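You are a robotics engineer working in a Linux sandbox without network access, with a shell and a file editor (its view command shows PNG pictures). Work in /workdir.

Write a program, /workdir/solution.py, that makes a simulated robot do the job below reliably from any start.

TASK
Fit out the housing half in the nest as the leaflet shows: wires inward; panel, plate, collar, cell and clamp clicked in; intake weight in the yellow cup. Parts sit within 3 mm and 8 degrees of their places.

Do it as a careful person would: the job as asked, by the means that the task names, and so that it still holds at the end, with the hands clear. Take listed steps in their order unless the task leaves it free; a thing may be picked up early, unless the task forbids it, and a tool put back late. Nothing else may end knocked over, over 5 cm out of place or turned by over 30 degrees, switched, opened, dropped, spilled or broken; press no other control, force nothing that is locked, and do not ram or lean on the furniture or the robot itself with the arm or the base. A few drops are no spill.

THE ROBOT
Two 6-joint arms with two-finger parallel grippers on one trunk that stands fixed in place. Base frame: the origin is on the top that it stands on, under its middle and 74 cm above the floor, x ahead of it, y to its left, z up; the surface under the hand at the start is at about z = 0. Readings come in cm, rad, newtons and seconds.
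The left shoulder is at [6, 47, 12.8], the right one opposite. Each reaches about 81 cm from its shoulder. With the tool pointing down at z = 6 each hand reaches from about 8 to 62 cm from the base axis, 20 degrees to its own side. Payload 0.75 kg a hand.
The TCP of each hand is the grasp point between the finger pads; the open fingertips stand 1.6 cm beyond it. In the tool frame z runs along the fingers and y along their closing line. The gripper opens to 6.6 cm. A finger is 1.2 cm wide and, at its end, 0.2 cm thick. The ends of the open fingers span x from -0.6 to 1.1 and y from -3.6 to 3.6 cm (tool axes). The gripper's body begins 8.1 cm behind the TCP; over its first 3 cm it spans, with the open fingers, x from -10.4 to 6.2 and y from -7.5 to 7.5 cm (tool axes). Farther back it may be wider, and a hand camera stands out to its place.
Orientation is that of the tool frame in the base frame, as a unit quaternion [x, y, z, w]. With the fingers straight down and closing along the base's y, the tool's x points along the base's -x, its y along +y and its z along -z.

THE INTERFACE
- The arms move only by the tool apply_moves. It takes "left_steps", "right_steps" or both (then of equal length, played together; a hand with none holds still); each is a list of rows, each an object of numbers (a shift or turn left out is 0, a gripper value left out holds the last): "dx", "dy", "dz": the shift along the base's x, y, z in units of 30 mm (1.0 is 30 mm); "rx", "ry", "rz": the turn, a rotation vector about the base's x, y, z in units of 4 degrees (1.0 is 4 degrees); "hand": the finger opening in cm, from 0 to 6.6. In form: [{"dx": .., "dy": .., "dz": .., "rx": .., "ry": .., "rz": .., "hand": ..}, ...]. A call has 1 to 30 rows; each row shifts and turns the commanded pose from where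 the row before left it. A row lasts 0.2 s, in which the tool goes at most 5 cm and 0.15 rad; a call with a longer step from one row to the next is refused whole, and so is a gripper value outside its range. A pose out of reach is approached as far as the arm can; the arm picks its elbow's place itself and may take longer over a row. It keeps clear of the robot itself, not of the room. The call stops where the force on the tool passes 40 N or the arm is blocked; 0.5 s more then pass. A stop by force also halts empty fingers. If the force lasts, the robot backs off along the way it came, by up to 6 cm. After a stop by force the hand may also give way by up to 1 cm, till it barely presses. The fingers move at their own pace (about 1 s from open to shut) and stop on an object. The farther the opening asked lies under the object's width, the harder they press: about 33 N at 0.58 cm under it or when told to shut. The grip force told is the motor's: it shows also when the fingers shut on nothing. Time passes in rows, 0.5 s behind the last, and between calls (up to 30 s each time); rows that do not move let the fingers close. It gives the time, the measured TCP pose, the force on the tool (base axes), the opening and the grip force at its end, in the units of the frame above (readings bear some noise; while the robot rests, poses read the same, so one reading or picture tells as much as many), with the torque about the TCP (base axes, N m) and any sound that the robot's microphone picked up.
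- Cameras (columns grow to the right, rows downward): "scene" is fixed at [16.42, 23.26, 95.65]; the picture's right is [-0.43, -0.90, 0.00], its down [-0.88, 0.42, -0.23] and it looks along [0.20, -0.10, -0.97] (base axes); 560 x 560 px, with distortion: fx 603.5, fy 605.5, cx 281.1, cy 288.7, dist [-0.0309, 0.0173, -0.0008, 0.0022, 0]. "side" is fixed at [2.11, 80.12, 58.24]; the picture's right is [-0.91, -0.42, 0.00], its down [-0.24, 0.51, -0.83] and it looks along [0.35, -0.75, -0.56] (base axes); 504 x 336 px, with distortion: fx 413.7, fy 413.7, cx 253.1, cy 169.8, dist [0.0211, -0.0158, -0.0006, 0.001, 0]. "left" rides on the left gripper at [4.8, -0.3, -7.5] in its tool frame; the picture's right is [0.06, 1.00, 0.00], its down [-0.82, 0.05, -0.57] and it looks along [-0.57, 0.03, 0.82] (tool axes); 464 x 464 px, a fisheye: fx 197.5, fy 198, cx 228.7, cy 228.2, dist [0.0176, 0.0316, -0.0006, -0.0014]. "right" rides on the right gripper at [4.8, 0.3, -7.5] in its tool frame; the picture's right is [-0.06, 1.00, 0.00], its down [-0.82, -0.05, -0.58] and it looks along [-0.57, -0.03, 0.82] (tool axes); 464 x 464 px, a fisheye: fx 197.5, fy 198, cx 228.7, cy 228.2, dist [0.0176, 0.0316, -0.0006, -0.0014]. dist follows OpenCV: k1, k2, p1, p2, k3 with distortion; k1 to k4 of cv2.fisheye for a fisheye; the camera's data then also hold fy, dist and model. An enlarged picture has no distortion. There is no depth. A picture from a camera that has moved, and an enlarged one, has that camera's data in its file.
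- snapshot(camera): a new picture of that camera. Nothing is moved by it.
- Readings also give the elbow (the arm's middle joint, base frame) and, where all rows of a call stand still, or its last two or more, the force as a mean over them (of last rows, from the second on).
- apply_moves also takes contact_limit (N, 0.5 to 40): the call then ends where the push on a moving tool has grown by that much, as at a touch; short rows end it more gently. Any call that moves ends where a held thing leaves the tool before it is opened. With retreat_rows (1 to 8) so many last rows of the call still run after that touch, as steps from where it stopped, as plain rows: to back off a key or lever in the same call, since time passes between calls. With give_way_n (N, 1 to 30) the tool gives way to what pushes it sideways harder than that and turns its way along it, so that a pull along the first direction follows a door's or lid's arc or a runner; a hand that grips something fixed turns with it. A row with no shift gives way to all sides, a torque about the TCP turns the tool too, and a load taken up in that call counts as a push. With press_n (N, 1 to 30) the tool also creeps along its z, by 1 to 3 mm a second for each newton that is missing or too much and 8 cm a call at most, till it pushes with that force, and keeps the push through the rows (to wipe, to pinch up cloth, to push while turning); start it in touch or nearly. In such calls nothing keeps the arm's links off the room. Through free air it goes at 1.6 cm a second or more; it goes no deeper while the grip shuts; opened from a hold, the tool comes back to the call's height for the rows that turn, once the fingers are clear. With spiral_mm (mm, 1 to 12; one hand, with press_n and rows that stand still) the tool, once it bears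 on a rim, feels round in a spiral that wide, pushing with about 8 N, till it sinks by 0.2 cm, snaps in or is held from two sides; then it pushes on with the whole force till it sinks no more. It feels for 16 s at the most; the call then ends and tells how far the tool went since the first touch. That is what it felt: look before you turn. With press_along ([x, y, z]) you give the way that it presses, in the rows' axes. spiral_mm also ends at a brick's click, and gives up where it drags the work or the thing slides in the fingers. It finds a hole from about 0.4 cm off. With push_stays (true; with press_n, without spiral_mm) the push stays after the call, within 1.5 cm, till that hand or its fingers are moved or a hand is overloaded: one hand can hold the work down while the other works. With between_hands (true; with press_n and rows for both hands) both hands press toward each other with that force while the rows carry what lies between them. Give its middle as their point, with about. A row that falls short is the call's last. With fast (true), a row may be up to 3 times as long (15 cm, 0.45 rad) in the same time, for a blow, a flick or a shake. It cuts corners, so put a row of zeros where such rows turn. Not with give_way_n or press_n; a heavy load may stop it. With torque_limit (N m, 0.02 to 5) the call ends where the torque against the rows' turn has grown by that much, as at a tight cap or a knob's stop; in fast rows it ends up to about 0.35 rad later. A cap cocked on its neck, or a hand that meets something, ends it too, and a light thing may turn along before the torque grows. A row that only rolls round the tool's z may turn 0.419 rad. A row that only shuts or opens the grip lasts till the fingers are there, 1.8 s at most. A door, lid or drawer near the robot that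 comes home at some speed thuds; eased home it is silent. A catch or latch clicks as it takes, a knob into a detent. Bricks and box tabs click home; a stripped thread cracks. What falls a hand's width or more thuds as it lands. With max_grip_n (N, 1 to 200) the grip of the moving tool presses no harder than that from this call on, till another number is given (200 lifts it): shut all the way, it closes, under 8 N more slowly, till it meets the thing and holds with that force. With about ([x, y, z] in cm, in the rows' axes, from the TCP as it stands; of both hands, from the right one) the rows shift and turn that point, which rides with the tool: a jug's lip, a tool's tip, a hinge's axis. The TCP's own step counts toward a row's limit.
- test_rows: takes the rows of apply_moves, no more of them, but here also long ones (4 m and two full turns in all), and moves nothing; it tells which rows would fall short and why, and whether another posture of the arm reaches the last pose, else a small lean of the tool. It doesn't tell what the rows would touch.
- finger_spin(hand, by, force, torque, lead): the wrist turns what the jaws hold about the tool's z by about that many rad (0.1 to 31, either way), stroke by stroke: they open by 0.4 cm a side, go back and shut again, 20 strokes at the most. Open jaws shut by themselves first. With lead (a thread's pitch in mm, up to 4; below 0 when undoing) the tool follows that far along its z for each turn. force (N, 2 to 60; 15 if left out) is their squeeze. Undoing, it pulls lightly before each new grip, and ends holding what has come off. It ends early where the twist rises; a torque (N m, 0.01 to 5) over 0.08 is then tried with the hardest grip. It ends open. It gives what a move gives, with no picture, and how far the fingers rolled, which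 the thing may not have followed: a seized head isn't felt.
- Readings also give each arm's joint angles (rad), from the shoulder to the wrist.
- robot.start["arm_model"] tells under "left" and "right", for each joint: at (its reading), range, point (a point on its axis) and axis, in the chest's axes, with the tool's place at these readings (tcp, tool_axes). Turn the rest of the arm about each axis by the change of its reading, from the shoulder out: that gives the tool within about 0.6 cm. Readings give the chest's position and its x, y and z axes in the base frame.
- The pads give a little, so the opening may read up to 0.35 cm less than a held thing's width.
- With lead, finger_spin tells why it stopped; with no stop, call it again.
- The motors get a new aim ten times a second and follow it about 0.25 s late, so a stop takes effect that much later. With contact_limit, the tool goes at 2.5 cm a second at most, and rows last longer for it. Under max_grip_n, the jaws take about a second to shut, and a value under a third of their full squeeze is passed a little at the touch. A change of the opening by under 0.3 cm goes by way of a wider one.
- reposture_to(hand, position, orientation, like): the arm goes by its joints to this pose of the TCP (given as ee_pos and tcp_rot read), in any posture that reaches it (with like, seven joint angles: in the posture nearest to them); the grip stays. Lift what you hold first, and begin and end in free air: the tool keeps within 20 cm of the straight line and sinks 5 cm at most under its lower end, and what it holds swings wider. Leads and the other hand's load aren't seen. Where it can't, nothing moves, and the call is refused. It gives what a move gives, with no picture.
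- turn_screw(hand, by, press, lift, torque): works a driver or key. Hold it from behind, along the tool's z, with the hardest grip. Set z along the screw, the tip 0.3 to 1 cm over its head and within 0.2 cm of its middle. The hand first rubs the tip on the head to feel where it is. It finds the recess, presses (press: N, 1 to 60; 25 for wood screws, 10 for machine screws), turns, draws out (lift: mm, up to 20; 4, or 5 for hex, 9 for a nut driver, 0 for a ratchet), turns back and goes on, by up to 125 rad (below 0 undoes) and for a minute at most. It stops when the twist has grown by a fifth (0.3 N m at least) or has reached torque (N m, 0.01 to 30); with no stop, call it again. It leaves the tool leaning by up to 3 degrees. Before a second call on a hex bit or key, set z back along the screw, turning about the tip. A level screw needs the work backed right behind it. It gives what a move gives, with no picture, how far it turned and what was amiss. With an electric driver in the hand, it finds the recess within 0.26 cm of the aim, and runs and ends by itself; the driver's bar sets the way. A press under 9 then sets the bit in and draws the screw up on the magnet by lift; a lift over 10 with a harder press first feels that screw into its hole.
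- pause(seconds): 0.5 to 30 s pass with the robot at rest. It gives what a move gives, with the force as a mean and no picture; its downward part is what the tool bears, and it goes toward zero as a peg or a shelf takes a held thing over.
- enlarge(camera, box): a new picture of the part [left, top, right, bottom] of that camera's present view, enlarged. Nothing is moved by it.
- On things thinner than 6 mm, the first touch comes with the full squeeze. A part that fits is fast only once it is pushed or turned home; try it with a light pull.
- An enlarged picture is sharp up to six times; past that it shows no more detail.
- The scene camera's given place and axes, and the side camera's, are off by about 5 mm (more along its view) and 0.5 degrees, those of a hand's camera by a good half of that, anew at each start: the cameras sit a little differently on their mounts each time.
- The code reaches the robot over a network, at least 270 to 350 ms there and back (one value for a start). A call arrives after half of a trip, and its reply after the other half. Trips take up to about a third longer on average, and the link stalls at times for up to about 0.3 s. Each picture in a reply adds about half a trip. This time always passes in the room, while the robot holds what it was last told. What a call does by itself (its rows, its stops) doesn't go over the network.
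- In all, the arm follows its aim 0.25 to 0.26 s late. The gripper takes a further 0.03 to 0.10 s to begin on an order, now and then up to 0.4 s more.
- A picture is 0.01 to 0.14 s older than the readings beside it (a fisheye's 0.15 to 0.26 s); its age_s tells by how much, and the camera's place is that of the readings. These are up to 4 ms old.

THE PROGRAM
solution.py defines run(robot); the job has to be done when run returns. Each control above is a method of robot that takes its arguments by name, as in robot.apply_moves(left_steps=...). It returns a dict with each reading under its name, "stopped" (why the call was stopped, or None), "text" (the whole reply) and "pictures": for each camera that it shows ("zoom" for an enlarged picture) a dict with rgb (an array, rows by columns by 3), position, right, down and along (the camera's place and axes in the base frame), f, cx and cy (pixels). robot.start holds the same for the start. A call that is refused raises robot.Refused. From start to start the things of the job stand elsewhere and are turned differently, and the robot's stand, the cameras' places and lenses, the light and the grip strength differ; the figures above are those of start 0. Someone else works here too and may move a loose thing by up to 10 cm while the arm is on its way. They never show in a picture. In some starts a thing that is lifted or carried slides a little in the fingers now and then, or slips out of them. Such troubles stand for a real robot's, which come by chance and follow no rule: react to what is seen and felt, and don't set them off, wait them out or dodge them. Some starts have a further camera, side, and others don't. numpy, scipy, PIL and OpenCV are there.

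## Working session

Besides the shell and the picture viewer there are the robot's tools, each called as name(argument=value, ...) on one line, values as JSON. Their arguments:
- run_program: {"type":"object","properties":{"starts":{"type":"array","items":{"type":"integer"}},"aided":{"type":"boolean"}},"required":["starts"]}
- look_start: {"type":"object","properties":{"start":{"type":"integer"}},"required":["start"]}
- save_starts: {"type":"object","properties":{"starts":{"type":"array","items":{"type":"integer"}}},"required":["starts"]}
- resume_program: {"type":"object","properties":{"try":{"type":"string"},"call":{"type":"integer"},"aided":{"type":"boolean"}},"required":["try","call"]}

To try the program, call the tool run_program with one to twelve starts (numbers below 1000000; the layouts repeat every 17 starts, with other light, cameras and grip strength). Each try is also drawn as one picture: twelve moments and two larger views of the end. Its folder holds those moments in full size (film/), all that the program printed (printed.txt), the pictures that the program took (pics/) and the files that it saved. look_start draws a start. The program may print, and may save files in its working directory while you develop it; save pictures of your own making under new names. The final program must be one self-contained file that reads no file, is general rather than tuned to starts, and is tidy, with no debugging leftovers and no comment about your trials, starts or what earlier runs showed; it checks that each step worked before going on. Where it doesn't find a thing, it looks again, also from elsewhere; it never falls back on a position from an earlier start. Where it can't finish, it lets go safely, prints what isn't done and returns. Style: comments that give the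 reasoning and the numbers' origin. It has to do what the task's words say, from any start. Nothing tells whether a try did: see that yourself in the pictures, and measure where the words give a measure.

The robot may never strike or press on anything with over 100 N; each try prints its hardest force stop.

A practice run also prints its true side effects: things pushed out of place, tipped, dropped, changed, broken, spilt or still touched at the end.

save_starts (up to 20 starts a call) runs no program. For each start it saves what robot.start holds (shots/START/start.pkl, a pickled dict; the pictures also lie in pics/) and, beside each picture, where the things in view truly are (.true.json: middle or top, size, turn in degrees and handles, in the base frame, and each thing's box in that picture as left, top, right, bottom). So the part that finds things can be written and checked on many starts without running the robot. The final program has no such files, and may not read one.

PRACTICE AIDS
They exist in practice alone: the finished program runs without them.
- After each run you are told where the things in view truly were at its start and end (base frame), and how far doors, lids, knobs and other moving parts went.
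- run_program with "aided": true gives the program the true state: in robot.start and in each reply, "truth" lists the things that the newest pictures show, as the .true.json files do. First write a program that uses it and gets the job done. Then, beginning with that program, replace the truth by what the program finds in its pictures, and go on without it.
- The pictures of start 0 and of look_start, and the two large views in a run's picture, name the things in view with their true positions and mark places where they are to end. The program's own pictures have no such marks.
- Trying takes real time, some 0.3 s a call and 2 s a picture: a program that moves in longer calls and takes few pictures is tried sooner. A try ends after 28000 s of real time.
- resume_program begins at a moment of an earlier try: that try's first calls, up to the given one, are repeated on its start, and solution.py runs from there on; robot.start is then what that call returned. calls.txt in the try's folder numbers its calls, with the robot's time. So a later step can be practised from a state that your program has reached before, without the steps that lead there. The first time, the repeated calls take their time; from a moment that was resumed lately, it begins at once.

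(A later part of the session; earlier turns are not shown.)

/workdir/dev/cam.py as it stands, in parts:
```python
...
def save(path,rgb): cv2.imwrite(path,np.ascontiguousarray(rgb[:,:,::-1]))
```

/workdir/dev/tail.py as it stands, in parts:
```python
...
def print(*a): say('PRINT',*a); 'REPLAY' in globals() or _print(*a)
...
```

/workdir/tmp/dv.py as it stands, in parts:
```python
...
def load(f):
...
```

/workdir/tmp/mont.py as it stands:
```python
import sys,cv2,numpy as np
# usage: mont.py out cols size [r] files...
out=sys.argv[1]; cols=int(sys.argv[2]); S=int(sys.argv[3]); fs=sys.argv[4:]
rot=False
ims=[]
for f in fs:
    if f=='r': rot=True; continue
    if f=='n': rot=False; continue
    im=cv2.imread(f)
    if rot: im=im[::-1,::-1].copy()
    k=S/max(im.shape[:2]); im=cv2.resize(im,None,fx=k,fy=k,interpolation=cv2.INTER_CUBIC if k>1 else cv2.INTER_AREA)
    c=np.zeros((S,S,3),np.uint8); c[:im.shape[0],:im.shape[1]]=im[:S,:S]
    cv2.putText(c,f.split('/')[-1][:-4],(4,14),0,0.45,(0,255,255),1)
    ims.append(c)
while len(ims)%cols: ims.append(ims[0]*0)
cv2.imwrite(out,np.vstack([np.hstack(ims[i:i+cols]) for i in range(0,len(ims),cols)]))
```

View /workdir/runs/044_start218/film.png

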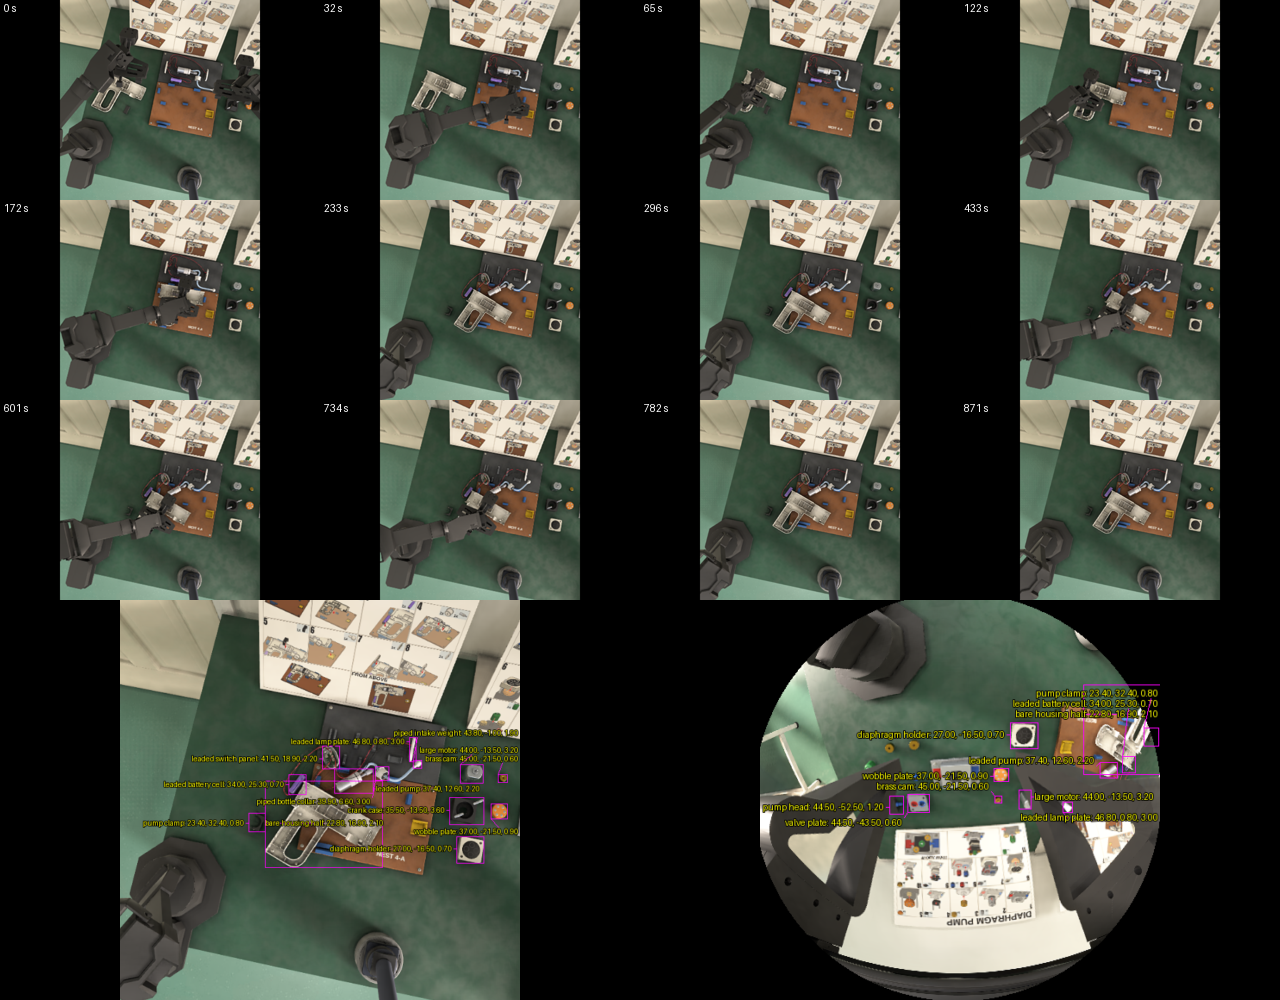

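```bash
cd /workdir && sed -n 36,186p runs/044_start218/log.txt | sed 's/ | nest \([0-9.]*\)\/.*/ n\1/' | cut -c1-170; cat tmp/tr.py; ls runs/044_start218/pics | head -80 | tr '\n' ' '
```

```text
 28 TEXT stopped in row 15 (left hand): the held thing left the tool; the commanded pose is now the measured one stopped in row 15 (left hand): the held thing left the to
 28 PRINT seat_housing: stopped in row 15 (left hand): the held thing left the tool; the commanded pose is now the measured one
 29 fingers left 0 -> 0.03 tip [-7.51 15.    3.13  1.01 -0.68 -8.89]
 30 fingers left 2.3 -> 2.3 tip [-7.52 15.03  3.12  1.01 -0.68 -8.89]
 34 fit 28 v1 housing 0.51/135 [-1.92 16.96 -0.61  0.07  0.97 -8.42]
 34 fit 29 v1 housing 0.20/14 [  22.74  -31.17   -1.      0.17    0.21 -179.83]
 36 TEXT None every row is in reach
 38 fit 30 v1 nest 0.61/110 [ 0.27  0.24  0.02  0.43  0.25 -0.28]
 38 fit 31 v1 nest 0.61/110 [ 0.27  0.24  0.02  0.43  0.25 -0.28]
 38 fit 32 v1 nest 0.61/110 [ 0.26  0.3  -0.02  0.35  0.17 -0.31]
 38 fit 33 v1 nest 0.11/18 [ 1.34  0.51 -0.73  2.38 -0.54  2.94]
 38 fit 34 v1 nest 0.61/110 [ 0.27  0.23  0.02  0.43  0.25 -0.28]
 38 fit 35 v1 nest 0.61/110 [ 0.27  0.24  0.02  0.43  0.25 -0.28]
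 38 fit 36 v1 nest 0.10/16 [ 1.27  1.25 -1.13  2.34 -0.74  1.5 ]
 38 fit 37 v1 nest 0.61/110 [ 0.27  0.24  0.02  0.43  0.25 -0.28]
 40 TEXT None every row is in reach
 42 fit 38 v1 nest 0.73/72 [-0.05 -0.44  0.03 -0.46 -0.21  0.27]
 43 fit 39 v3 housing 0.74/1180 [-2.16 17.2   0.17 -6.37 -3.32 -8.67]
 43 fit 40 v3 housing 0.75/1182 [-2.16 17.2   0.16 -6.37 -3.28 -8.67]
 43 fit 41 v3 housing 0.74/1178 [-2.16 17.2   0.16 -6.35 -3.28 -8.67]
 43 fit 42 v3 housing 0.70/1128 [-2.19 17.19  0.31 -6.68 -3.86 -8.71]
 43 fit 43 v3 housing 0.69/1096 [-2.16 17.21  0.14 -5.71 -3.3  -8.58]
 43 fit 44 v3 housing 0.43/697 [ -2.15  17.4    0.87 -10.85  -3.71  -8.32]
 43 fit 45 v3 housing 0.57/923 [-2.2  17.2   0.39 -9.76 -1.92 -9.28]
 43 fit 46 v3 housing 0.38/593 [-2.18 17.09  0.5  -5.73  2.85 -9.14]
 43 fit 47 v3 housing 0.66/1070 [-2.17 17.23  0.26 -5.71 -4.17 -8.55]
 43 fit 48 v3 housing 0.65/1044 [-2.13 17.18  0.2  -6.3  -1.88 -8.46]
 45 fit 49 v1 housing 0.91/271 [-2.07 17.34  0.17 -6.98 -2.31 -8.8 ] n0.84
 46 settle 1 [-0.11 -0.09 -0.04]
 47 fit 50 v1 housing 0.96/349 [-2.07 17.33  0.14 -6.72 -2.53 -8.73] n0.88
 48 settle 1 [-0.01  0.11 -0.07]
 49 fingers left 0 -> 1.43 tip [ -9.29  19.66  -1.49  -6.63  -2.74 -11.26]
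 53 fit 51 v1 housing 0.96/264 [ 0.14  0.01  2.33  0.55  2.47 -0.1 ] n0.88
 54 settle 1 [-0.05  0.13 -0.15]
 55 fit 52 v1 housing 0.96/264 [-0.06  0.15  2.08  0.07 -0.07 -0.02] n0.93
 57 settle 2 [-0.08  0.1  -0.09]
 59 fingers left 3.5 -> 3.56 tip [-7.55  1.23 -0.83 -0.12 -3.17 -2.84]
 61 fit 53 v1 housing 0.89/281 [ 0.08 -0.01  0.08 -0.47  0.08  0.6 ] n0.77
 62 fit 54 v1 housing 0.89/284 [ 0.08  0.    0.06 -0.45  0.19  0.67] n0.81
 62 STEP seat_cell
 64 fit 55 v1 housing 0.95/247 [ 0.06 -0.03  0.02 -0.02 -0.05  0.83] n0.79
 65 fit 56 v2 housing 0.96/335 [ 0.04 -0.07  0.01  0.01 -0.08  0.88] | cell 0.98/203 [  6.22   3.8   -0.5    0.     0.   -89.97] n0.71
 66 settle 1 [-0.07 -0.02 -0.17]
 67 fingers left 0 -> 4.9 tip [ 5.89  3.84 -0.33  0.02  0.06  0.47]
 71 fit 57 v1 housing 0.95/302 [ 0.05 -0.01 -0.01 -0.09 -0.12  0.8 ] n0.59
 71 fit 58 v1 housing 0.95/302 [ 0.05 -0.01 -0.01 -0.09 -0.12  0.8 ] n0.59
 71 fit 59 v1 housing 0.95/302 [ 0.05 -0.01 -0.01 -0.09 -0.12  0.8 ] n0.59
 71 fit 60 v1 housing 0.95/302 [ 0.05 -0.01 -0.01 -0.09 -0.12  0.8 ] n0.59
 71 fit 61 v1 housing 0.95/302 [ 0.05 -0.01 -0.01 -0.09 -0.12  0.8 ] n0.59
 71 fit 62 v1 housing 0.95/302 [ 0.05 -0.01 -0.01 -0.09 -0.12  0.8 ] n0.59
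 71 fit 63 v1 housing 0.95/302 [ 0.05 -0.01 -0.01 -0.09 -0.12  0.8 ] n0.59
 71 fit 64 v1 housing 0.95/302 [ 0.05 -0.01 -0.01 -0.09 -0.12  0.8 ] n0.59
 72 fit 65 v2 housing 0.97/531 [ 0.05 -0.   -0.01 -0.16 -0.1   0.84] | cell 0.99/165 [-10.04   8.37   2.3    3.09   0.23  -0.61] n0.36
 73 settle 1 [0.09 0.02 0.14]
 74 fit 66 v1 housing 0.94/285 [ 0.07  0.02 -0.01 -0.03 -0.    0.67] n0.57
 74 fit 67 v1 housing 0.94/285 [ 0.07  0.02 -0.01 -0.03 -0.    0.67] n0.57
 74 fit 68 v1 housing 0.94/285 [ 0.07  0.02 -0.01 -0.03 -0.    0.67] n0.57
 74 fit 69 v1 housing 0.94/285 [ 0.07  0.02 -0.01 -0.03 -0.    0.67] n0.57
 74 fit 70 v1 housing 0.94/285 [ 0.07  0.02 -0.01 -0.03 -0.    0.67] n0.57
 74 fit 71 v1 housing 0.94/285 [ 0.07  0.02 -0.01 -0.03 -0.    0.67] n0.57
 74 fit 72 v1 housing 0.94/285 [ 0.07  0.02 -0.01 -0.03 -0.    0.68] n0.57
 74 fit 73 v1 housing 0.94/285 [ 0.07  0.02 -0.01 -0.03 -0.    0.67] n0.57
 75 fit 74 v2 housing 0.96/480 [ 0.06  0.01 -0.01 -0.13 -0.06  0.72] | cell 0.96/161 [-9.85  8.17  1.3   0.06 -0.26  0.6 ] n0.56
 76 settle 1 [ 0.01 -0.01 -0.02]
 77 TEXT None heard: snap
 77 press 9 True off [ 0.04  0.15 -0.09]
 78 fingers left 5.84 -> 5.88 tip [-9.68  8.02 -0.38 -0.5  -0.19 92.29]
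 79 STEP seat_housing
 80 fit 75 v1 housing 0.23/77 [-0.24  0.34 -0.15 -0.66 -0.04  3.12] n0.24
 80 fit 76 v1 housing 0.22/74 [ 0.    0.21 -0.25 -0.02 -0.17  2.42] n0.25
 80 fit 77 v1 housing 0.22/74 [ 0.    0.21 -0.25 -0.02 -0.17  2.42] n0.25
 80 fit 78 v1 housing 0.22/74 [ 0.    0.21 -0.25 -0.02 -0.17  2.42] n0.25
 80 fit 79 v1 housing 0.24/81 [0.33 0.18 0.16 1.07 1.29 0.04] n0.23
 80 fit 80 v1 housing 0.22/74 [ 0.    0.21 -0.25 -0.02 -0.17  2.42] n0.25
 80 fit 81 v1 housing 0.25/86 [-0.23 -0.06  0.04  0.41 -0.15  2.23] n0.22
 80 fit 82 v1 housing 0.23/77 [-0.24  0.34 -0.15 -0.66 -0.04  3.12] n0.24
 80 fit 83 v1 housing 0.27/89 [-0.31  1.55 -0.08  0.43  0.47  0.91] n0.33
 80 PRINT seat_housing: the housing is not where it should be
 82 TEXT None heard: pop, thud
 83 fit 84 v1 housing 0.54/178 [ -6.4    4.52  -0.47   2.15  -0.45 -19.3 ]
 83 fit 85 v1 housing 0.19/13 [  22.75  -31.17   -1.01    0.13    0.12 -179.65]
 85 TEXT None every row is in reach
 87 fit 86 v1 nest 0.56/118 [-0.14  0.48 -0.12  0.71 -0.03 -0.07]
 87 fit 87 v1 nest 0.55/116 [-0.13  0.44 -0.13  0.74 -0.03 -0.08]
 87 fit 88 v1 nest 0.55/116 [-0.13  0.44 -0.13  0.74 -0.03 -0.08]
 87 fit 89 v1 nest 0.13/28 [ 0.27  1.   -0.62  1.36  0.06  0.41]
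 87 fit 90 v1 nest 0.10/21 [-1.75  0.4  -1.01  0.91  2.63 -0.13]
 87 fit 91 v1 nest 0.55/116 [-0.13  0.44 -0.13  0.74 -0.03 -0.08]
 87 fit 92 v1 nest 0.56/118 [-0.14  0.48 -0.12  0.71 -0.03 -0.07]
 89 TEXT None every row is in reach
 91 fit 93 v1 nest 0.55/119 [-0.05 -0.28 -0.   -0.49  0.46 -0.04]
 91 fit 94 v1 nest 0.55/119 [-0.12 -0.3   0.   -0.41  0.11 -0.07]
 91 fit 95 v1 nest 0.11/24 [-1.04 -0.02 -0.44  0.08  0.84 -0.08]
 91 fit 96 v1 nest 0.55/119 [-0.05 -0.28 -0.   -0.49  0.46 -0.04]
 91 fit 97 v1 nest 0.16/35 [-1.12 -0.21 -0.39 -0.46  0.58  0.09]
 91 fit 98 v1 nest 0.16/35 [-1.11 -0.48 -0.27 -0.65  0.82 -0.61]
 91 fit 99 v1 nest 0.55/119 [-0.05 -0.28 -0.   -0.49  0.46 -0.04]
 92 fit 100 v3 housing 0.78/1357 [ -6.71   4.38   0.63   1.21  -4.63 -19.78]
 92 fit 101 v3 housing 0.77/1375 [ -6.71   4.38   0.63   1.37  -4.62 -19.78]
 92 fit 102 v3 housing 0.78/1357 [ -6.71   4.38   0.62   1.2   -4.59 -19.77]
 92 fit 103 v3 housing 0.78/1359 [ -6.71   4.38   0.64   1.08  -4.66 -19.78]
 92 fit 104 v3 housing 0.79/1370 [ -6.71   4.38   0.62   1.03  -4.55 -19.77]
 92 fit 105 v3 housing 0.66/1124 [ -6.79   4.37   1.08   0.57  -6.41 -19.95]
 92 fit 106 v3 housing 0.51/913 [ -6.7    4.36   0.53   9.11  -5.67 -19.83]
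 92 fit 107 v3 housing 0.38/654 [ -6.83   4.32   1.51  15.91  -4.93 -19.53]
 92 fit 108 v3 housing 0.54/940 [ -7.     4.4    2.26  -1.83 -10.22 -20.11]
 92 fit 109 v3 housing 0.56/980 [ -6.71   4.34   0.79   2.     0.94 -19.64]
 94 fit 110 v1 housing 0.89/272 [ -6.69   4.44   0.63   1.31  -3.73 -19.73] n0.80
 95 settle 1 [-0.11  0.07  0.13]
 96 fit 111 v1 housing 0.90/293 [ -6.67   4.48   0.61   1.23  -3.88 -19.69] n0.68
 97 settle 1 [-0.07  0.12  0.05]
 98 fingers left 0 -> 1.43 tip [-13.24   8.33  -0.92   1.64  -3.77 -22.39]
100 TEXT stopped in row 1 (left hand): the held thing left the tool; the commanded pose is now the measured one stopped in row 1 (left hand): the held thing left the tool
100 PRINT seat_housing: stopped in row 1 (left hand): the held thing left the tool; the commanded pose is now the measured one
101 fingers left 0 -> 0.0 tip [-13.39   8.43   3.     1.77  -3.34 -22.42]
102 fingers left 2.3 -> 2.31 tip [-13.27   8.48   3.     2.04  -3.52 -22.43]
106 fit 112 v1 housing 0.57/182 [ -6.92   5.06  -0.63   1.98  -0.52 -18.84]
106 fit 113 v1 housing 0.16/11 [  22.75  -31.16   -1.01    0.1     0.14 -179.7 ]
108 TEXT None every row is in reach
110 fit 114 v1 nest 0.59/118 [ 0.11  0.11 -0.    0.4  -0.29  0.06]
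110 fit 115 v1 nest 0.59/118 [ 0.11  0.11 -0.    0.4  -0.29  0.06]
110 fit 116 v1 nest 0.59/118 [ 0.11  0.11 -0.    0.4  -0.29  0.06]
110 fit 117 v1 nest 0.15/31 [ 0.34  0.44 -0.37  1.4  -0.23  1.01]
110 fit 118 v1 nest 0.09/18 [ 0.23  1.14 -0.82  1.75  0.04  1.21]
110 fit 119 v1 nest 0.59/118 [ 0.11  0.11 -0.    0.4  -0.29  0.06]
110 fit 120 v1 nest 0.59/118 [ 0.11  0.11 -0.    0.4  -0.29  0.06]
112 TEXT None every row is in reach
114 fit 121 v1 nest 0.58/105 [-0.05 -0.21 -0.03 -0.36  0.33 -0.01]
114 fit 122 v1 nest 0.09/17 [ 0.17  0.06  0.29 -0.01 -0.65  0.18]
114 fit 123 v1 nest 0.12/26 [-1.    0.02 -0.46  0.18  0.69 -0.08]
114 fit 124 v1 nest 0.58/105 [-0.05 -0.21 -0.03 -0.36  0.34 -0.01]
114 fit 125 v1 nest 0.18/37 [-1.03 -0.21 -0.46 -0.1   0.5   0.22]
114 fit 126 v1 nest 0.59/106 [-0.05 -0.21 -0.03 -0.37  0.34 -0.02]
114 fit 127 v1 nest 0.58/105 [-0.05 -0.21 -0.03 -0.36  0.33 -0.01]
115 fit 128 v3 housing 0.78/1364 [ -7.25   4.95   0.56   1.19  -4.68 -19.13]
115 fit 129 v3 housing 0.78/1360 [ -7.25   4.95   0.56   1.29  -4.67 -19.13]
115 fit 130 v3 housing 0.74/1256 [ -7.25   4.93   0.58   1.57  -3.72 -19.11]
115 fit 131 v3 housing 0.74/1265 [ -7.25   4.93   0.6    1.43  -3.66 -19.11]
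115 fit 132 v3 housing 0.76/1299 [ -7.25   4.95   0.62   0.86  -4.79 -19.14]
115 fit 133 v3 housing 0.52/909 [ -7.25   4.92   0.54   9.56  -6.39 -19.3 ]
115 fit 134 v3 housing 0.65/1111 [ -7.33   4.94   1.02   0.5   -6.37 -19.3 ]
115 fit 135 v3 housing 0.55/938 [ -7.55   4.97   2.35  -2.19 -10.34 -19.42]
115 fit 136 v3 housing 0.41/689 [ -7.23   4.84   0.79   3.34   5.39 -18.41]
115 fit 137 v3 housing 0.53/917 [ -7.2    4.94   0.15  14.3   -5.54 -19.22]
117 fit 138 v1 housing 0.89/272 [ -7.22   5.07   0.62   0.68  -3.87 -18.91] n0.73
118 settle 1 [-0.03  0.1  -0.21]
119 fit 139 v1 housing 0.91/303 [ -7.2    5.06   0.54   1.04  -4.05 -19.03] n0.66
125 PRINT seat_housing: the left hand has met something
129 fit 140 v1 housing 0.58/183 [ -6.92   5.06  -0.63   1.96  -0.51 -18.85]
129 fit 141 v1 housing 0.17/12 [  22.75  -31.16   -1.01    0.11    0.11 -179.67]
131 TEXT None every row is in reach
"""tr.py run name [from to]: truth of a thing in the nest frame whenever it changes"""
import pickle,sys,glob,numpy as np
d=sorted(glob.glob('/workdir/runs/'+sys.argv[1]+'*'),key=lambda d:d.endswith(sys.argv[1]))[-1]
C=pickle.load(open(d+'/calls.pkl','rb')); a,b=(int(x) for x in sys.argv[3:5]) if len(sys.argv)>3 else (0,9999)
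off=int(open(d+'/first').read()) if glob.glob(d+'/first') else 0
K=dict(housing='bare housing half',pump='leaded pump',weight='piped intake weight',panel='leaded switch panel',plate='leaded lamp plate',cell='leaded battery cell',collar='piped bottle collar',clamp='pump clamp')
for name in sys.argv[2].split(','):
    last=None; out=[]
    for i,(n,kw,r) in enumerate(C):
        if isinstance(r,str) or not a<=i+off<=b: continue
        for t in r.get('truth') or []:
            if t['name']==K[name]:
                s=f"{np.round(np.array(t['centre'])-[35.5,10,3],1).tolist()} {t['yaw']+90:.0f} t{t['tilt']}".replace(',','')
                if s!=last: out.append(f'{i+off}:{s}')
                last=s
    print(name,' '.join(out))
000_left.json 000_left.png 000_right.json 000_right.png 000_scene.json 000_scene.png 000_side.json 000_side.png 004_scene.json 004_scene.png 005_scene.json 005_scene.png 010_right.json 010_right.png 011_zoom.json 011_zoom.png 012_right.json 012_right.png 020_left.json 020_left.png 021_zoom.json 021_zoom.png 023_left.json 023_left.png 028_left.json 028_left.png 031_left.json 031_left.png 044_scene.json 044_scene.png 045_zoom.json 045_zoom.png 049_left.json 049_left.png 050_zoom.json 050_zoom.png 054_left.json 054_left.png 055_zoom.json 055_zoom.png 058_left.json 058_left.png 061_left.json 061_left.png 069_left.json 069_left.png 071_left.json 071_left.png 079_left.json 079_left.png 081_left.json 081_left.png 083_left.json 083_left.png 084_zoom.json 084_zoom.png 092_left.json 092_left.png 093_zoom.json 093_zoom.png 096_left.json 096_left.png 097_zoom.json 097_zoom.png 103_left.json 103_left.png 107_scene.json 107_scene.png 108_zoom.json 108_zoom.png 111_left.json 111_left.png 112_zoom.json 112_zoom.png 116_left.json 116_left.png 117_zoom.json 117_zoom.png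 120_left.json 120_left.png 
```

```bash
cd /workdir && python3 tmp/tr.py 044_start218 housing,cell,panel,pump 70 130; cat tmp/cp.py; python3 tmp/cp.py 3 460 044_start218:74,75,80,83,84,88; python3 - <<'EOF'
import pickle
C=pickle.load(open('/workdir/runs/044_start218/calls.pkl','rb'))
for i in range(76,83):
    n,kw,r=C[i]; print(i,n,len(kw.get('left_steps',[])),{k:r.get(k) for k in('t','left_ee_pos','left_ft_force','left_finger_gap','left_gripper_force','heard')})
EOF
```

```text
housing 70:[-5.9 -0.1 -1.0] 1 t0 76:[-6.0 0.1 -1.0] 0 t0 77:[-6.0 0.0 -1.0] 0 t0 78:[-6.1 0.1 -0.9] 0 t0 79:[-6.1 0.8 1.2] 2 t12 81:[-6.3 1.6 3.0] 2 t23 82:[-12.2 6.4 -0.8] -20 t4 98:[-12.2 6.5 -0.8] -20 t4 99:[-12.7 6.9 -0.9] -19 t4
cell 70:[-10.1 8.3 2.4] -1 t3 73:[-9.9 8.1 1.3] 0 t1 76:[-10.0 8.1 0.4] 0 t1 77:[-10.0 8.3 -0.5] 1 t1 78:[-10.0 8.4 -0.5] 1 t2 79:[-10.3 8.6 3.4] 3 t9 80:[-10.3 8.6 3.5] 3 t9 81:[-10.4 8.8 6.8] 2 t20 82:[-1.5 15.3 -2.3] -24 t144
panel 70:[11.2 9.4 0.0] 0 t1 81:[9.3 9.6 0.1] 0 t13 82:[6.0 8.9 -0.8] 177 t74
pump 70:[11.2 -0.3 0.0] 0 t0 82:[1.9 2.6 -0.8] 41 t29
"""cp.py cols size run:call[,call..] ... : montage of the pictures of these calls"""
import sys,glob,pickle,subprocess
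fs=[]
for a in sys.argv[3:]:
    run,calls=a.split(':'); d=sorted(glob.glob('/workdir/runs/'+run+'*'),key=len)[0]
    C=pickle.load(open(d+'/calls.pkl','rb')); off=int(open(d+'/first').read()) if glob.glob(d+'/first') else 0
    files=sorted((f for f in glob.glob(d+'/pics/*.png') if '/000_' not in f),key=lambda f:int(f.split('/')[-1].split('_')[0]))
    pc=[i+off for i,c in enumerate(C) if i and not isinstance(c[2],str) and c[2]['pictures']]; w=dict(zip(pc,files[-len(pc):]))
    for c in calls.split(','):
        c=int(c); k=pc[c] if c<0 else max(x for x in pc if x<=c); fs.append(w[k])
subprocess.run(['python3','/workdir/tmp/mont.py','/workdir/tmp/m.png',sys.argv[1],sys.argv[2],'r']+fs)
76 apply_moves 20 {'t': 216.5, 'left_ee_pos': [25.67, 17.78, 5.06], 'left_ft_force': [1.3, -2.1, -2.6], 'left_finger_gap': 4.9, 'left_gripper_force': 23.1, 'heard': None}
77 apply_moves 14 {'t': 220.1, 'left_ee_pos': [25.69, 17.94, 4.19], 'left_ft_force': [4.1, -4.1, -0.9], 'left_finger_gap': 4.9, 'left_gripper_force': 23.0, 'heard': 'snap'}
78 apply_moves 2 {'t': 221.6, 'left_ee_pos': [25.9, 18.0, 4.23], 'left_ft_force': [4.8, -2.2, -3.5], 'left_finger_gap': 5.88, 'left_gripper_force': 1.6, 'heard': None}
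79 apply_moves 5 {'t': 223.4, 'left_ee_pos': [25.76, 18.18, 8.07], 'left_ft_force': [1.2, -2.1, -8.2], 'left_finger_gap': 5.81, 'left_gripper_force': 0.6, 'heard': None}
80 snapshot 0 {'t': None, 'left_ee_pos': None, 'left_ft_force': None, 'left_finger_gap': None, 'left_gripper_force': None, 'heard': None}
81 apply_moves 3 {'t': 227.2, 'left_ee_pos': [25.76, 18.37, 11.39], 'left_ft_force': [1.3, -0.9, -6.0], 'left_finger_gap': 5.81, 'left_gripper_force': 0.0, 'heard': None}
82 apply_moves 22 {'t': 232.5, 'left_ee_pos': [14.91, 63.27, 29.87], 'left_ft_force': [-2.4, -4.3, -5.4], 'left_finger_gap': 5.81, 'left_gripper_force': 0.1, 'heard': 'pop, thud'}
```

View /workdir/tmp/m.png

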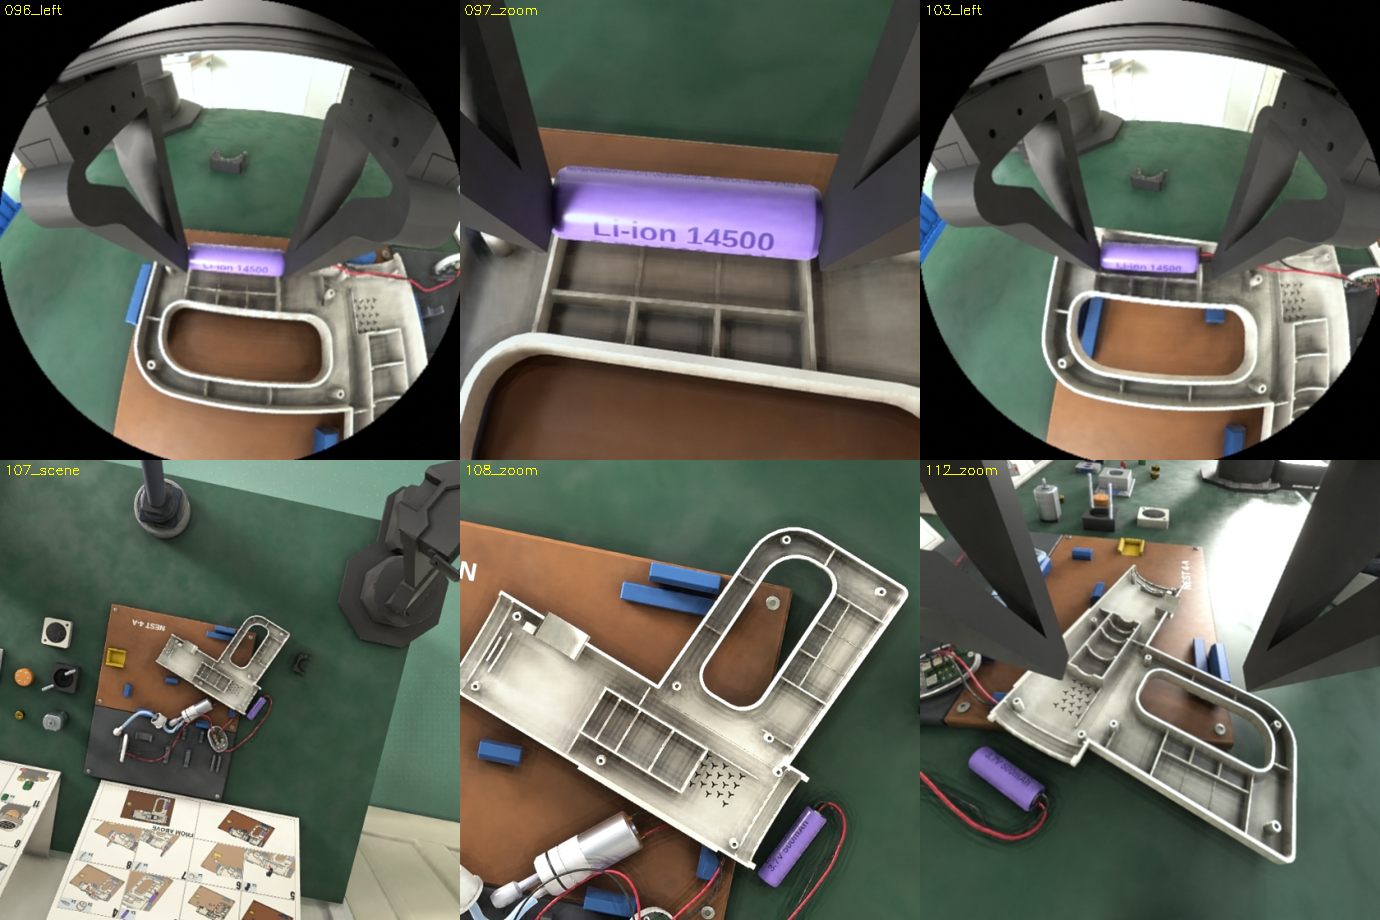

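```bash
cd /workdir && sed -n 40,216p src/c_models.py; python3 - <<'EOF'
from PIL import Image
a=Image.open('/workdir/runs/044_start218/pics/103_left.png').crop((130,200,300,320)).resize((1020,720),Image.BICUBIC)
b=Image.open('/workdir/runs/044_start218/pics/108_zoom.png'); print(b.size)
w=b.size[0]; b=b.crop((int(w*.68),int(w*.18),w,int(w*.62))).resize((524,720),Image.BICUBIC)
m=Image.new('RGB',(1544,720)); m.paste(a,(0,0)); m.paste(b,(1020,0)); m.save('/workdir/tmp/m.png')
EOF
```

```text
        path += [centre + radius * unit((1 - t) * first + t * last) for t in np.linspace(0, 1, 8 if radius else 1)]
    return path


def wall(path, top=0., thick=.19):
    """Both edges of a thin wall's top."""
    line = np.column_stack([path, np.full(len(path), top)])
    legs = unit(np.diff(line, axis=0))
    aside = np.cross(unit(np.vstack([legs[:1], legs[1:] + legs[:-1], legs[-1:]])), [0, 0, thick / 2])
    return [Line(line + aside, 'white'), Line((line - aside)[::-1], 'white')]


def cradle_boxes():
    """The cradles on the tray: saddles with a horn at each end for the round parts, slots for the ovals."""
    boxes = [box(9.6, 12.8, y - .15, y + .15, BOARD, -1) for y in (-10.05, -8.95, 8.9, 10)]
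    for x0, x1, y, top in ((9.6, 12.8, 3.6, -.3), (9.6, 12.8, -.6, -.3), (5.2, 7.2, 5.5, -.6), (5.2, 7.2, 2, -.6)):
        boxes += [box(*xs, y - .28, y + .28, BOARD, z)
                  for xs, z in (((x0, x1), -1.25), ((x0, x0 + .3), top), ((x1 - .3, x1), top))]
    return boxes + [box(8, 9.2, *ys, BOARD, z)
                    for ys, z in (((-7.4, -4.2), -1.25), ((-7.4, -7.1), -.6), ((-4.5, -4.2), -.6))]


def nest_model():
    # The blue stops are chamfered toward the housing: each has a foot and a narrower top. Two pads bear the handle.
    stops = [((3.2, 4.2, 4, 7), (.3, 0, 0, 0)), ((3.2, 4.2, -8, -5), (.3, 0, 0, 0)),
             ((-1.18, 1.18, 10.1, 11.16), (0, 0, .3, 0)), ((-1.18, 1.18, -11.16, -10.11), (0, 0, 0, -.3)),
             ((-4.18, -3.19, -3.58, -1.24), (0, -.3, 0, 0)), ((-16.08, -15.06, 4, 8), (0, -.3, 0, 0))]
    model = [Body(np.vstack([box(*foot, BOARD, -1.07), box(*np.add(foot, chamfer), -1, -.54)]), 'blue')
             for foot, chamfer in stops]
    model += [Body(box(*pad, BOARD, -1.48), 'blue') for pad in ((-5.96, -4.61, 6.44, 8.75), (-14.65, -13.71, 2.62, 8.77))]
    # The yellow cup: three walls and a floor, open toward the housing.
    model += [Body(box(*side, BOARD, -1.16), 'yellow', lambda p, _: p[:, 1] < -12.6)
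              for side in ((-7.61, -7.24, -15.76, -12.4), (-4.73, -4.36, -15.76, -12.4), (-7.61, -4.36, -15.76, -15.39))]
    model += [Body(box(-7.55, -4.42, -15.7, -12.3, BOARD, -1.7), 'yellow', lambda p, _: p[:, 1] > 0)]
    # The screws of board and tray, the cradles, and the rims.
    model += [Body(rings(2, (BOARD, .36), (-1.72, .36), middle=(x, y, 0), count=12), 'white')
              for x in (-15.2, 3.31, 18.23) for y in (-15.81, 11.2)]
    model += [Body(piece) for piece in cradle_boxes()]
    tray = [Line([[x, y, BOARD] for x in xs], 'black') for xs, y in (((4.5, 19), -16.76), ((19, 4.5), 12.17))]
    return model + tray + [Line([[x, y, BOARD] for x, y in BOARD_RIM + BOARD_RIM[:1]], 'brown')]


def housing_model():
    # The barrel's rim with its four ends, and the handle.
    model = [Line([[3.276, -1.2, 0], [3.276, 7.96, 0]], 'white')]
    for x, y0, y1 in ((3.01, -10, -1.4), (3.01, 8.16, 9.6), (-3.01, -10, -7.3), (-3.01, -4.3, .1)):
        model += wall([[x, y0], [x, y1]])
    for x in (-2.92, 2.92):
        model += [Line([[x + way, y, 0], [x - way, y, 0]], 'white') for y, way in ((10.28, .17), (-10, -.17))]
    model += wall(HANDLE) + wall(HANDLE_HOLE + HANDLE_HOLE[:1])
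    # The pump's box, the collar's seat, and the cell's pocket.
    for side in (-1, 1):
        model += wall([[side * 1.43, -2.17], [side * 1.43, 4.52]], -.29, .12)
        model += wall([[-3.4, -5.72 + side * 1.31], [-1.85, -5.72 + side * 1.31]], 0, .1)
    model += wall([[-12.68, 6.1], [-12.68, 9.1]], -.4, .1) + wall([[-7.1, 5.9], [-7.1, 8.8]], -.4, .1)
    model += wall([[-12.6, 7.14], [-7.2, 7.14]], -.625, .1)
    # The ribs of the plate's and the panel's slots, and the screw holes.
    for y in (-9.929, -9.124, 9.024, 9.9):
        arc = oval(y, 2.8, 1.52, np.arange(202, 340, 7.5))
        model += [Line(arc - [0, .06, 0], 'white'), Line((arc + [0, .06, 0])[::-1], 'white')]
    holes = ((2.396, 8.625), (-2.39, 8.625), (2.242, -.32), (2.288, -8.5), (-2.297, -8.5), (-3.79, 7.177),
             (-3.596, 1.187), (-14.08, 8.273), (-13.782, 2.178))
    model += [Body(rings(2, (-.2, .097), (-.19, .097), middle=(x, y, 0), count=10), 'dark') for x, y in holes]
    shell = (np.vstack([oval(y, 3.1, 2, np.arange(180, 361, 15)) for y in (-10, 9.9)]),
             box(-15, -3, 5.8, 9.5, -1.6, 0), box(-13, -3, .4, 2.2, -1.2, 0), box(-15, -13.3, 2, 6, -1.4, 0))
    return model + [Body(corners, hollow=True) for corners in shell]


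def clamp_model():
    """A U: its back, two legs, and two shoulders that round its inside. While it stands on its feet,
    shadow blurs their edge."""
    sections = [[(-1.8, 1.27), (-1.8, 1.45), (-1.65, 1.6), (1.65, 1.6), (1.8, 1.45), (1.8, 1.27)]]
    leg, shoulder = rectangle(1.55, 1.8, -.9, 1.45), [(1.6, -.1), (.5, 1.35), (1.6, 1.35)]
    sections += [np.multiply(section, [side, 1]) for side in (-1, 1) for section in (leg, shoulder)]
    return [Body([(x, y, z) for x, z in section for y in (-.8, .8)], 'black',
                 lambda p, eye: (p[:, 2] > -.85) | (eye[2] < 0)) for section in sections]


def finger_model(side):
    """A finger of the shut gripper in the tool's frame: its wedge, and the linkage behind it, which only hides."""
    wedge = ((1.6, (.1, 1.1), (.01, .16)), (-3, (-.61, 2.04), (.01, 2.09)))
    linkage = ((-3, (-1, 2.1), (.1, 2.2)), (-3.5, (-1, 2.1), (0, 3.1)), (-8, (-1, 2.2), (0, 3)))
    return [Body([[x, side * y, z] for z, xs, ys in levels for x in xs for y in ys], tint, lambda p, _: p[:, 2] > -.8)
            for levels, tint in ((wedge, 'grey'), (linkage, None))]


BOARD_RIM = [(4.24, -16.76), (4.24, 12.17), (-16.12, 12.17), (-16.12, -16.76)]
HANDLE = rounded([[-3.2, 8.82], [-14.894, 9.583], [-14.894, 1.06], [-3.2, .322]], [0, .41, 2.72, 0])
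HANDLE_HOLE = rounded([[-4.209, 1.799], [-4.209, 5.658], [-13.562, 6.064], [-13.562, 2.203]], [1.23, 1.45, 1.14, 2.08])
# The pump's intake, with the start of the blue tube. Being off the axis, it shows how the pump is rolled.
INTAKE = [Body(np.vstack([rings(1, (y, .3), middle=(x, 0, .38), count=12) for x, y in ((.57, -2.95), (.65, -3.6))]),
               'blue', lambda p, _: abs(p[:, 1] + 3.25) < .25),
          Body(rings(1, (-2.7, .24), (-1.9, .24), middle=(.48, 0, .38), count=12),
               'white', lambda p, _: abs(p[:, 1] + 2.3) < .3)]
MODELS = dict(
    nest=nest_model(),
    housing=housing_model(),
    finger=finger_model(1),
    thumb=finger_model(-1),
    palm=[Body(box(-10.4, 2, -7.5, 7.5, -11, -7.4))],
    cell=[Body(rings(0, (-2.52, .62), (-2.42, .715), (2.42, .715), (2.52, .62)), 'purple')],
    # The motor's steel mirrors what is round it, so only the white head and its black seal have sure edges.
    pump=[Body(rings(1, (-1.83, 1), (-1.6, 1.23), (4.1, 1.23)), 'white', lambda p, _: p[:, 1] < 1),
          Ring(rings(1, (-1.03, 1.25)), 'dark', -1), Ring(rings(1, (-.86, 1.25)), 'dark', 1),
          Body(rings(1, (-5.3, .45), (-3.5, .55), (-1.9, .26), middle=(-.33, 0, .19), count=8)), *INTAKE],
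    intake=INTAKE,
    collar=[Body(rings(0, (-.85, 1.226), (.61, 1.226)), 'white'), Body(rings(0, (.61, 1.358), (.86, 1.358)), 'white')],
    clamp=clamp_model(),
    weight=[Body(rings(1, *[(.77 * np.sin(a), .77 * np.cos(a)) for a in np.linspace(-1.25, 1.25, 9)], count=16), 'white'),
            Body(rings(1, (.5, .36), (1.45, .33), count=12), 'white', lambda p, _: p[:, 1] < 1.4)],
    panel=[Body(np.vstack([oval(y, 2.82, 1.71) for y in (-.285, .285)]), 'white')],
    plate=[Body(np.vstack([oval(y, 2.82, 1.71) for y in (-.233, .233)]), 'white')],
    # Only to keep clear of: the board with the tray, the leaflet that leans behind it, the other kit, and the trunk.
    room=[Body(box(*plan, TABLE, top)) for *plan, top in (
        (-16.12, 19.2, -16.76, 12.17, BOARD), (19.5, 22, -50, 35, 4), (22, 45, -50, 35, 25), (-14, 19, -50, -20, 4.5),
        (-45, -29, -17, -3, 99))])
# The side of each oval, along its y, that has the wires.
OVALS = dict(panel=-1, plate=1)
# Which of their own axes the round and oval parts lie round.
AXES = dict(cell=0, collar=0, panel=1, plate=1)
# The tray is screwed on beside the nest; its cradles hold the wired parts like this.
CRADLES = dict(cell=shift(6.21, 3.79, -.51) @ turn('z', -90), pump=shift(11.2), collar=shift(8.76, -5.8),
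               weight=shift(5.19, -14.125, -1.255), panel=shift(11.24, 9.455, -.03), plate=shift(11.2, -9.49))
# The places that the leaflet shows, in the housing's frame (the weight's is in the nest's).
PLACES = dict(housing=shift(), cell=shift(-9.9, 8.2, -.5), pump=shift(), collar=shift(-2.44, -5.76), clamp=shift(0, 1.3),
              weight=shift(-6, -14.1, -1.27), panel=shift(0, 9.46), plate=shift(0, -9.52))
# Outlines from above, to spot things in a wide picture.
SHAPES = dict(nest=('brown', [(BOARD_RIM, 1)]),
              housing=('white', [(rectangle(-3.1, 3.1, -10, 9.9), 1), (HANDLE, 1), (HANDLE_HOLE, 0)]),
              clamp=('black', [(rectangle(-1.8, 1.8, -.8, .8), 1)]))


def attitudes(z, y, x):
    """All turns about z, then y, then x by the listed degrees."""
    return [turn('ZYX', (a, b, c)) for a in z for b in y for c in x]


# How a part may be turned after a fall of a few centimetres, from level at the heading that it had.
# Wires and tubes keep a part from swinging right round; a round part's roll does not show.
ATTITUDES = dict(housing=attitudes((-4, 0, 4), range(-15, 16, 5), range(-15, 16, 5)),
                 cell=attitudes(range(-80, 91, 10), range(-30, 31, 10), [0]),
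                 pump=attitudes(range(-140, 141, 10), [0], range(-30, 31, 10)),
                 collar=attitudes(range(-90, 91, 15), range(-90, 91, 15), [0]),
                 clamp=attitudes(range(-90, 90, 15), range(-44, 45, 22), np.arange(-180, 180, 22.5)),
                 weight=attitudes(range(-60, 61, 10), [0], range(-30, 31, 15)),
                 panel=attitudes(range(-72, 73, 12), (-20, 0, 20), range(-120, 121, 15)))
ATTITUDES['plate'] = ATTITUDES['panel']
# The clamp on level ground: on its feet, on either side and on its back.
CLAMP_RESTS = [shift(z=height) @ turn('x', tilt) for height, tilt in ((.9, 0), (.8, 90), (.8, -90), (1.6, 180))]


def relief(things):
    """How high these things stand over each 2 mm square of the table, out to 50 cm from the nest's origin."""
    heights, pieces = np.full((500, 500), TABLE, np.float32), []
    for name, pose in dict(things, room=np.eye(4)).items():
        for piece in MODELS[name]:
            corners = put(pose, piece.corners)
            # The housing's floor is at least 1.2 cm under its rim.
            pieces.append((corners[:, 2].max() - 1.2 * (isinstance(piece, Body) and piece.hollow), corners, piece))
    for top, corners, piece in sorted(pieces, key=lambda entry: entry[0]):
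        outline = np.int32(16 * (corners[:, :2] / .2 + 250))
        if isinstance(piece, Body):
            cv2.fillConvexPoly(heights, cv2.convexHull(outline), top, shift=4)
        else:
            cv2.polylines(heights, [outline], False, top, shift=4)
    return heights


def heights_over(heights, points):
    """How high each of these points is over a relief."""
    columns, rows = np.clip(np.round(points[:, :2] / .2).astype(int) + 250, 0, 499).T
    return points[:, 2] - heights[rows, columns]


def corners_of(name, pose):
    """All corners of a thing's model, with the thing at this pose."""
    return put(pose, np.vstack([piece.corners for piece in MODELS[name]]))
(560, 560)
```

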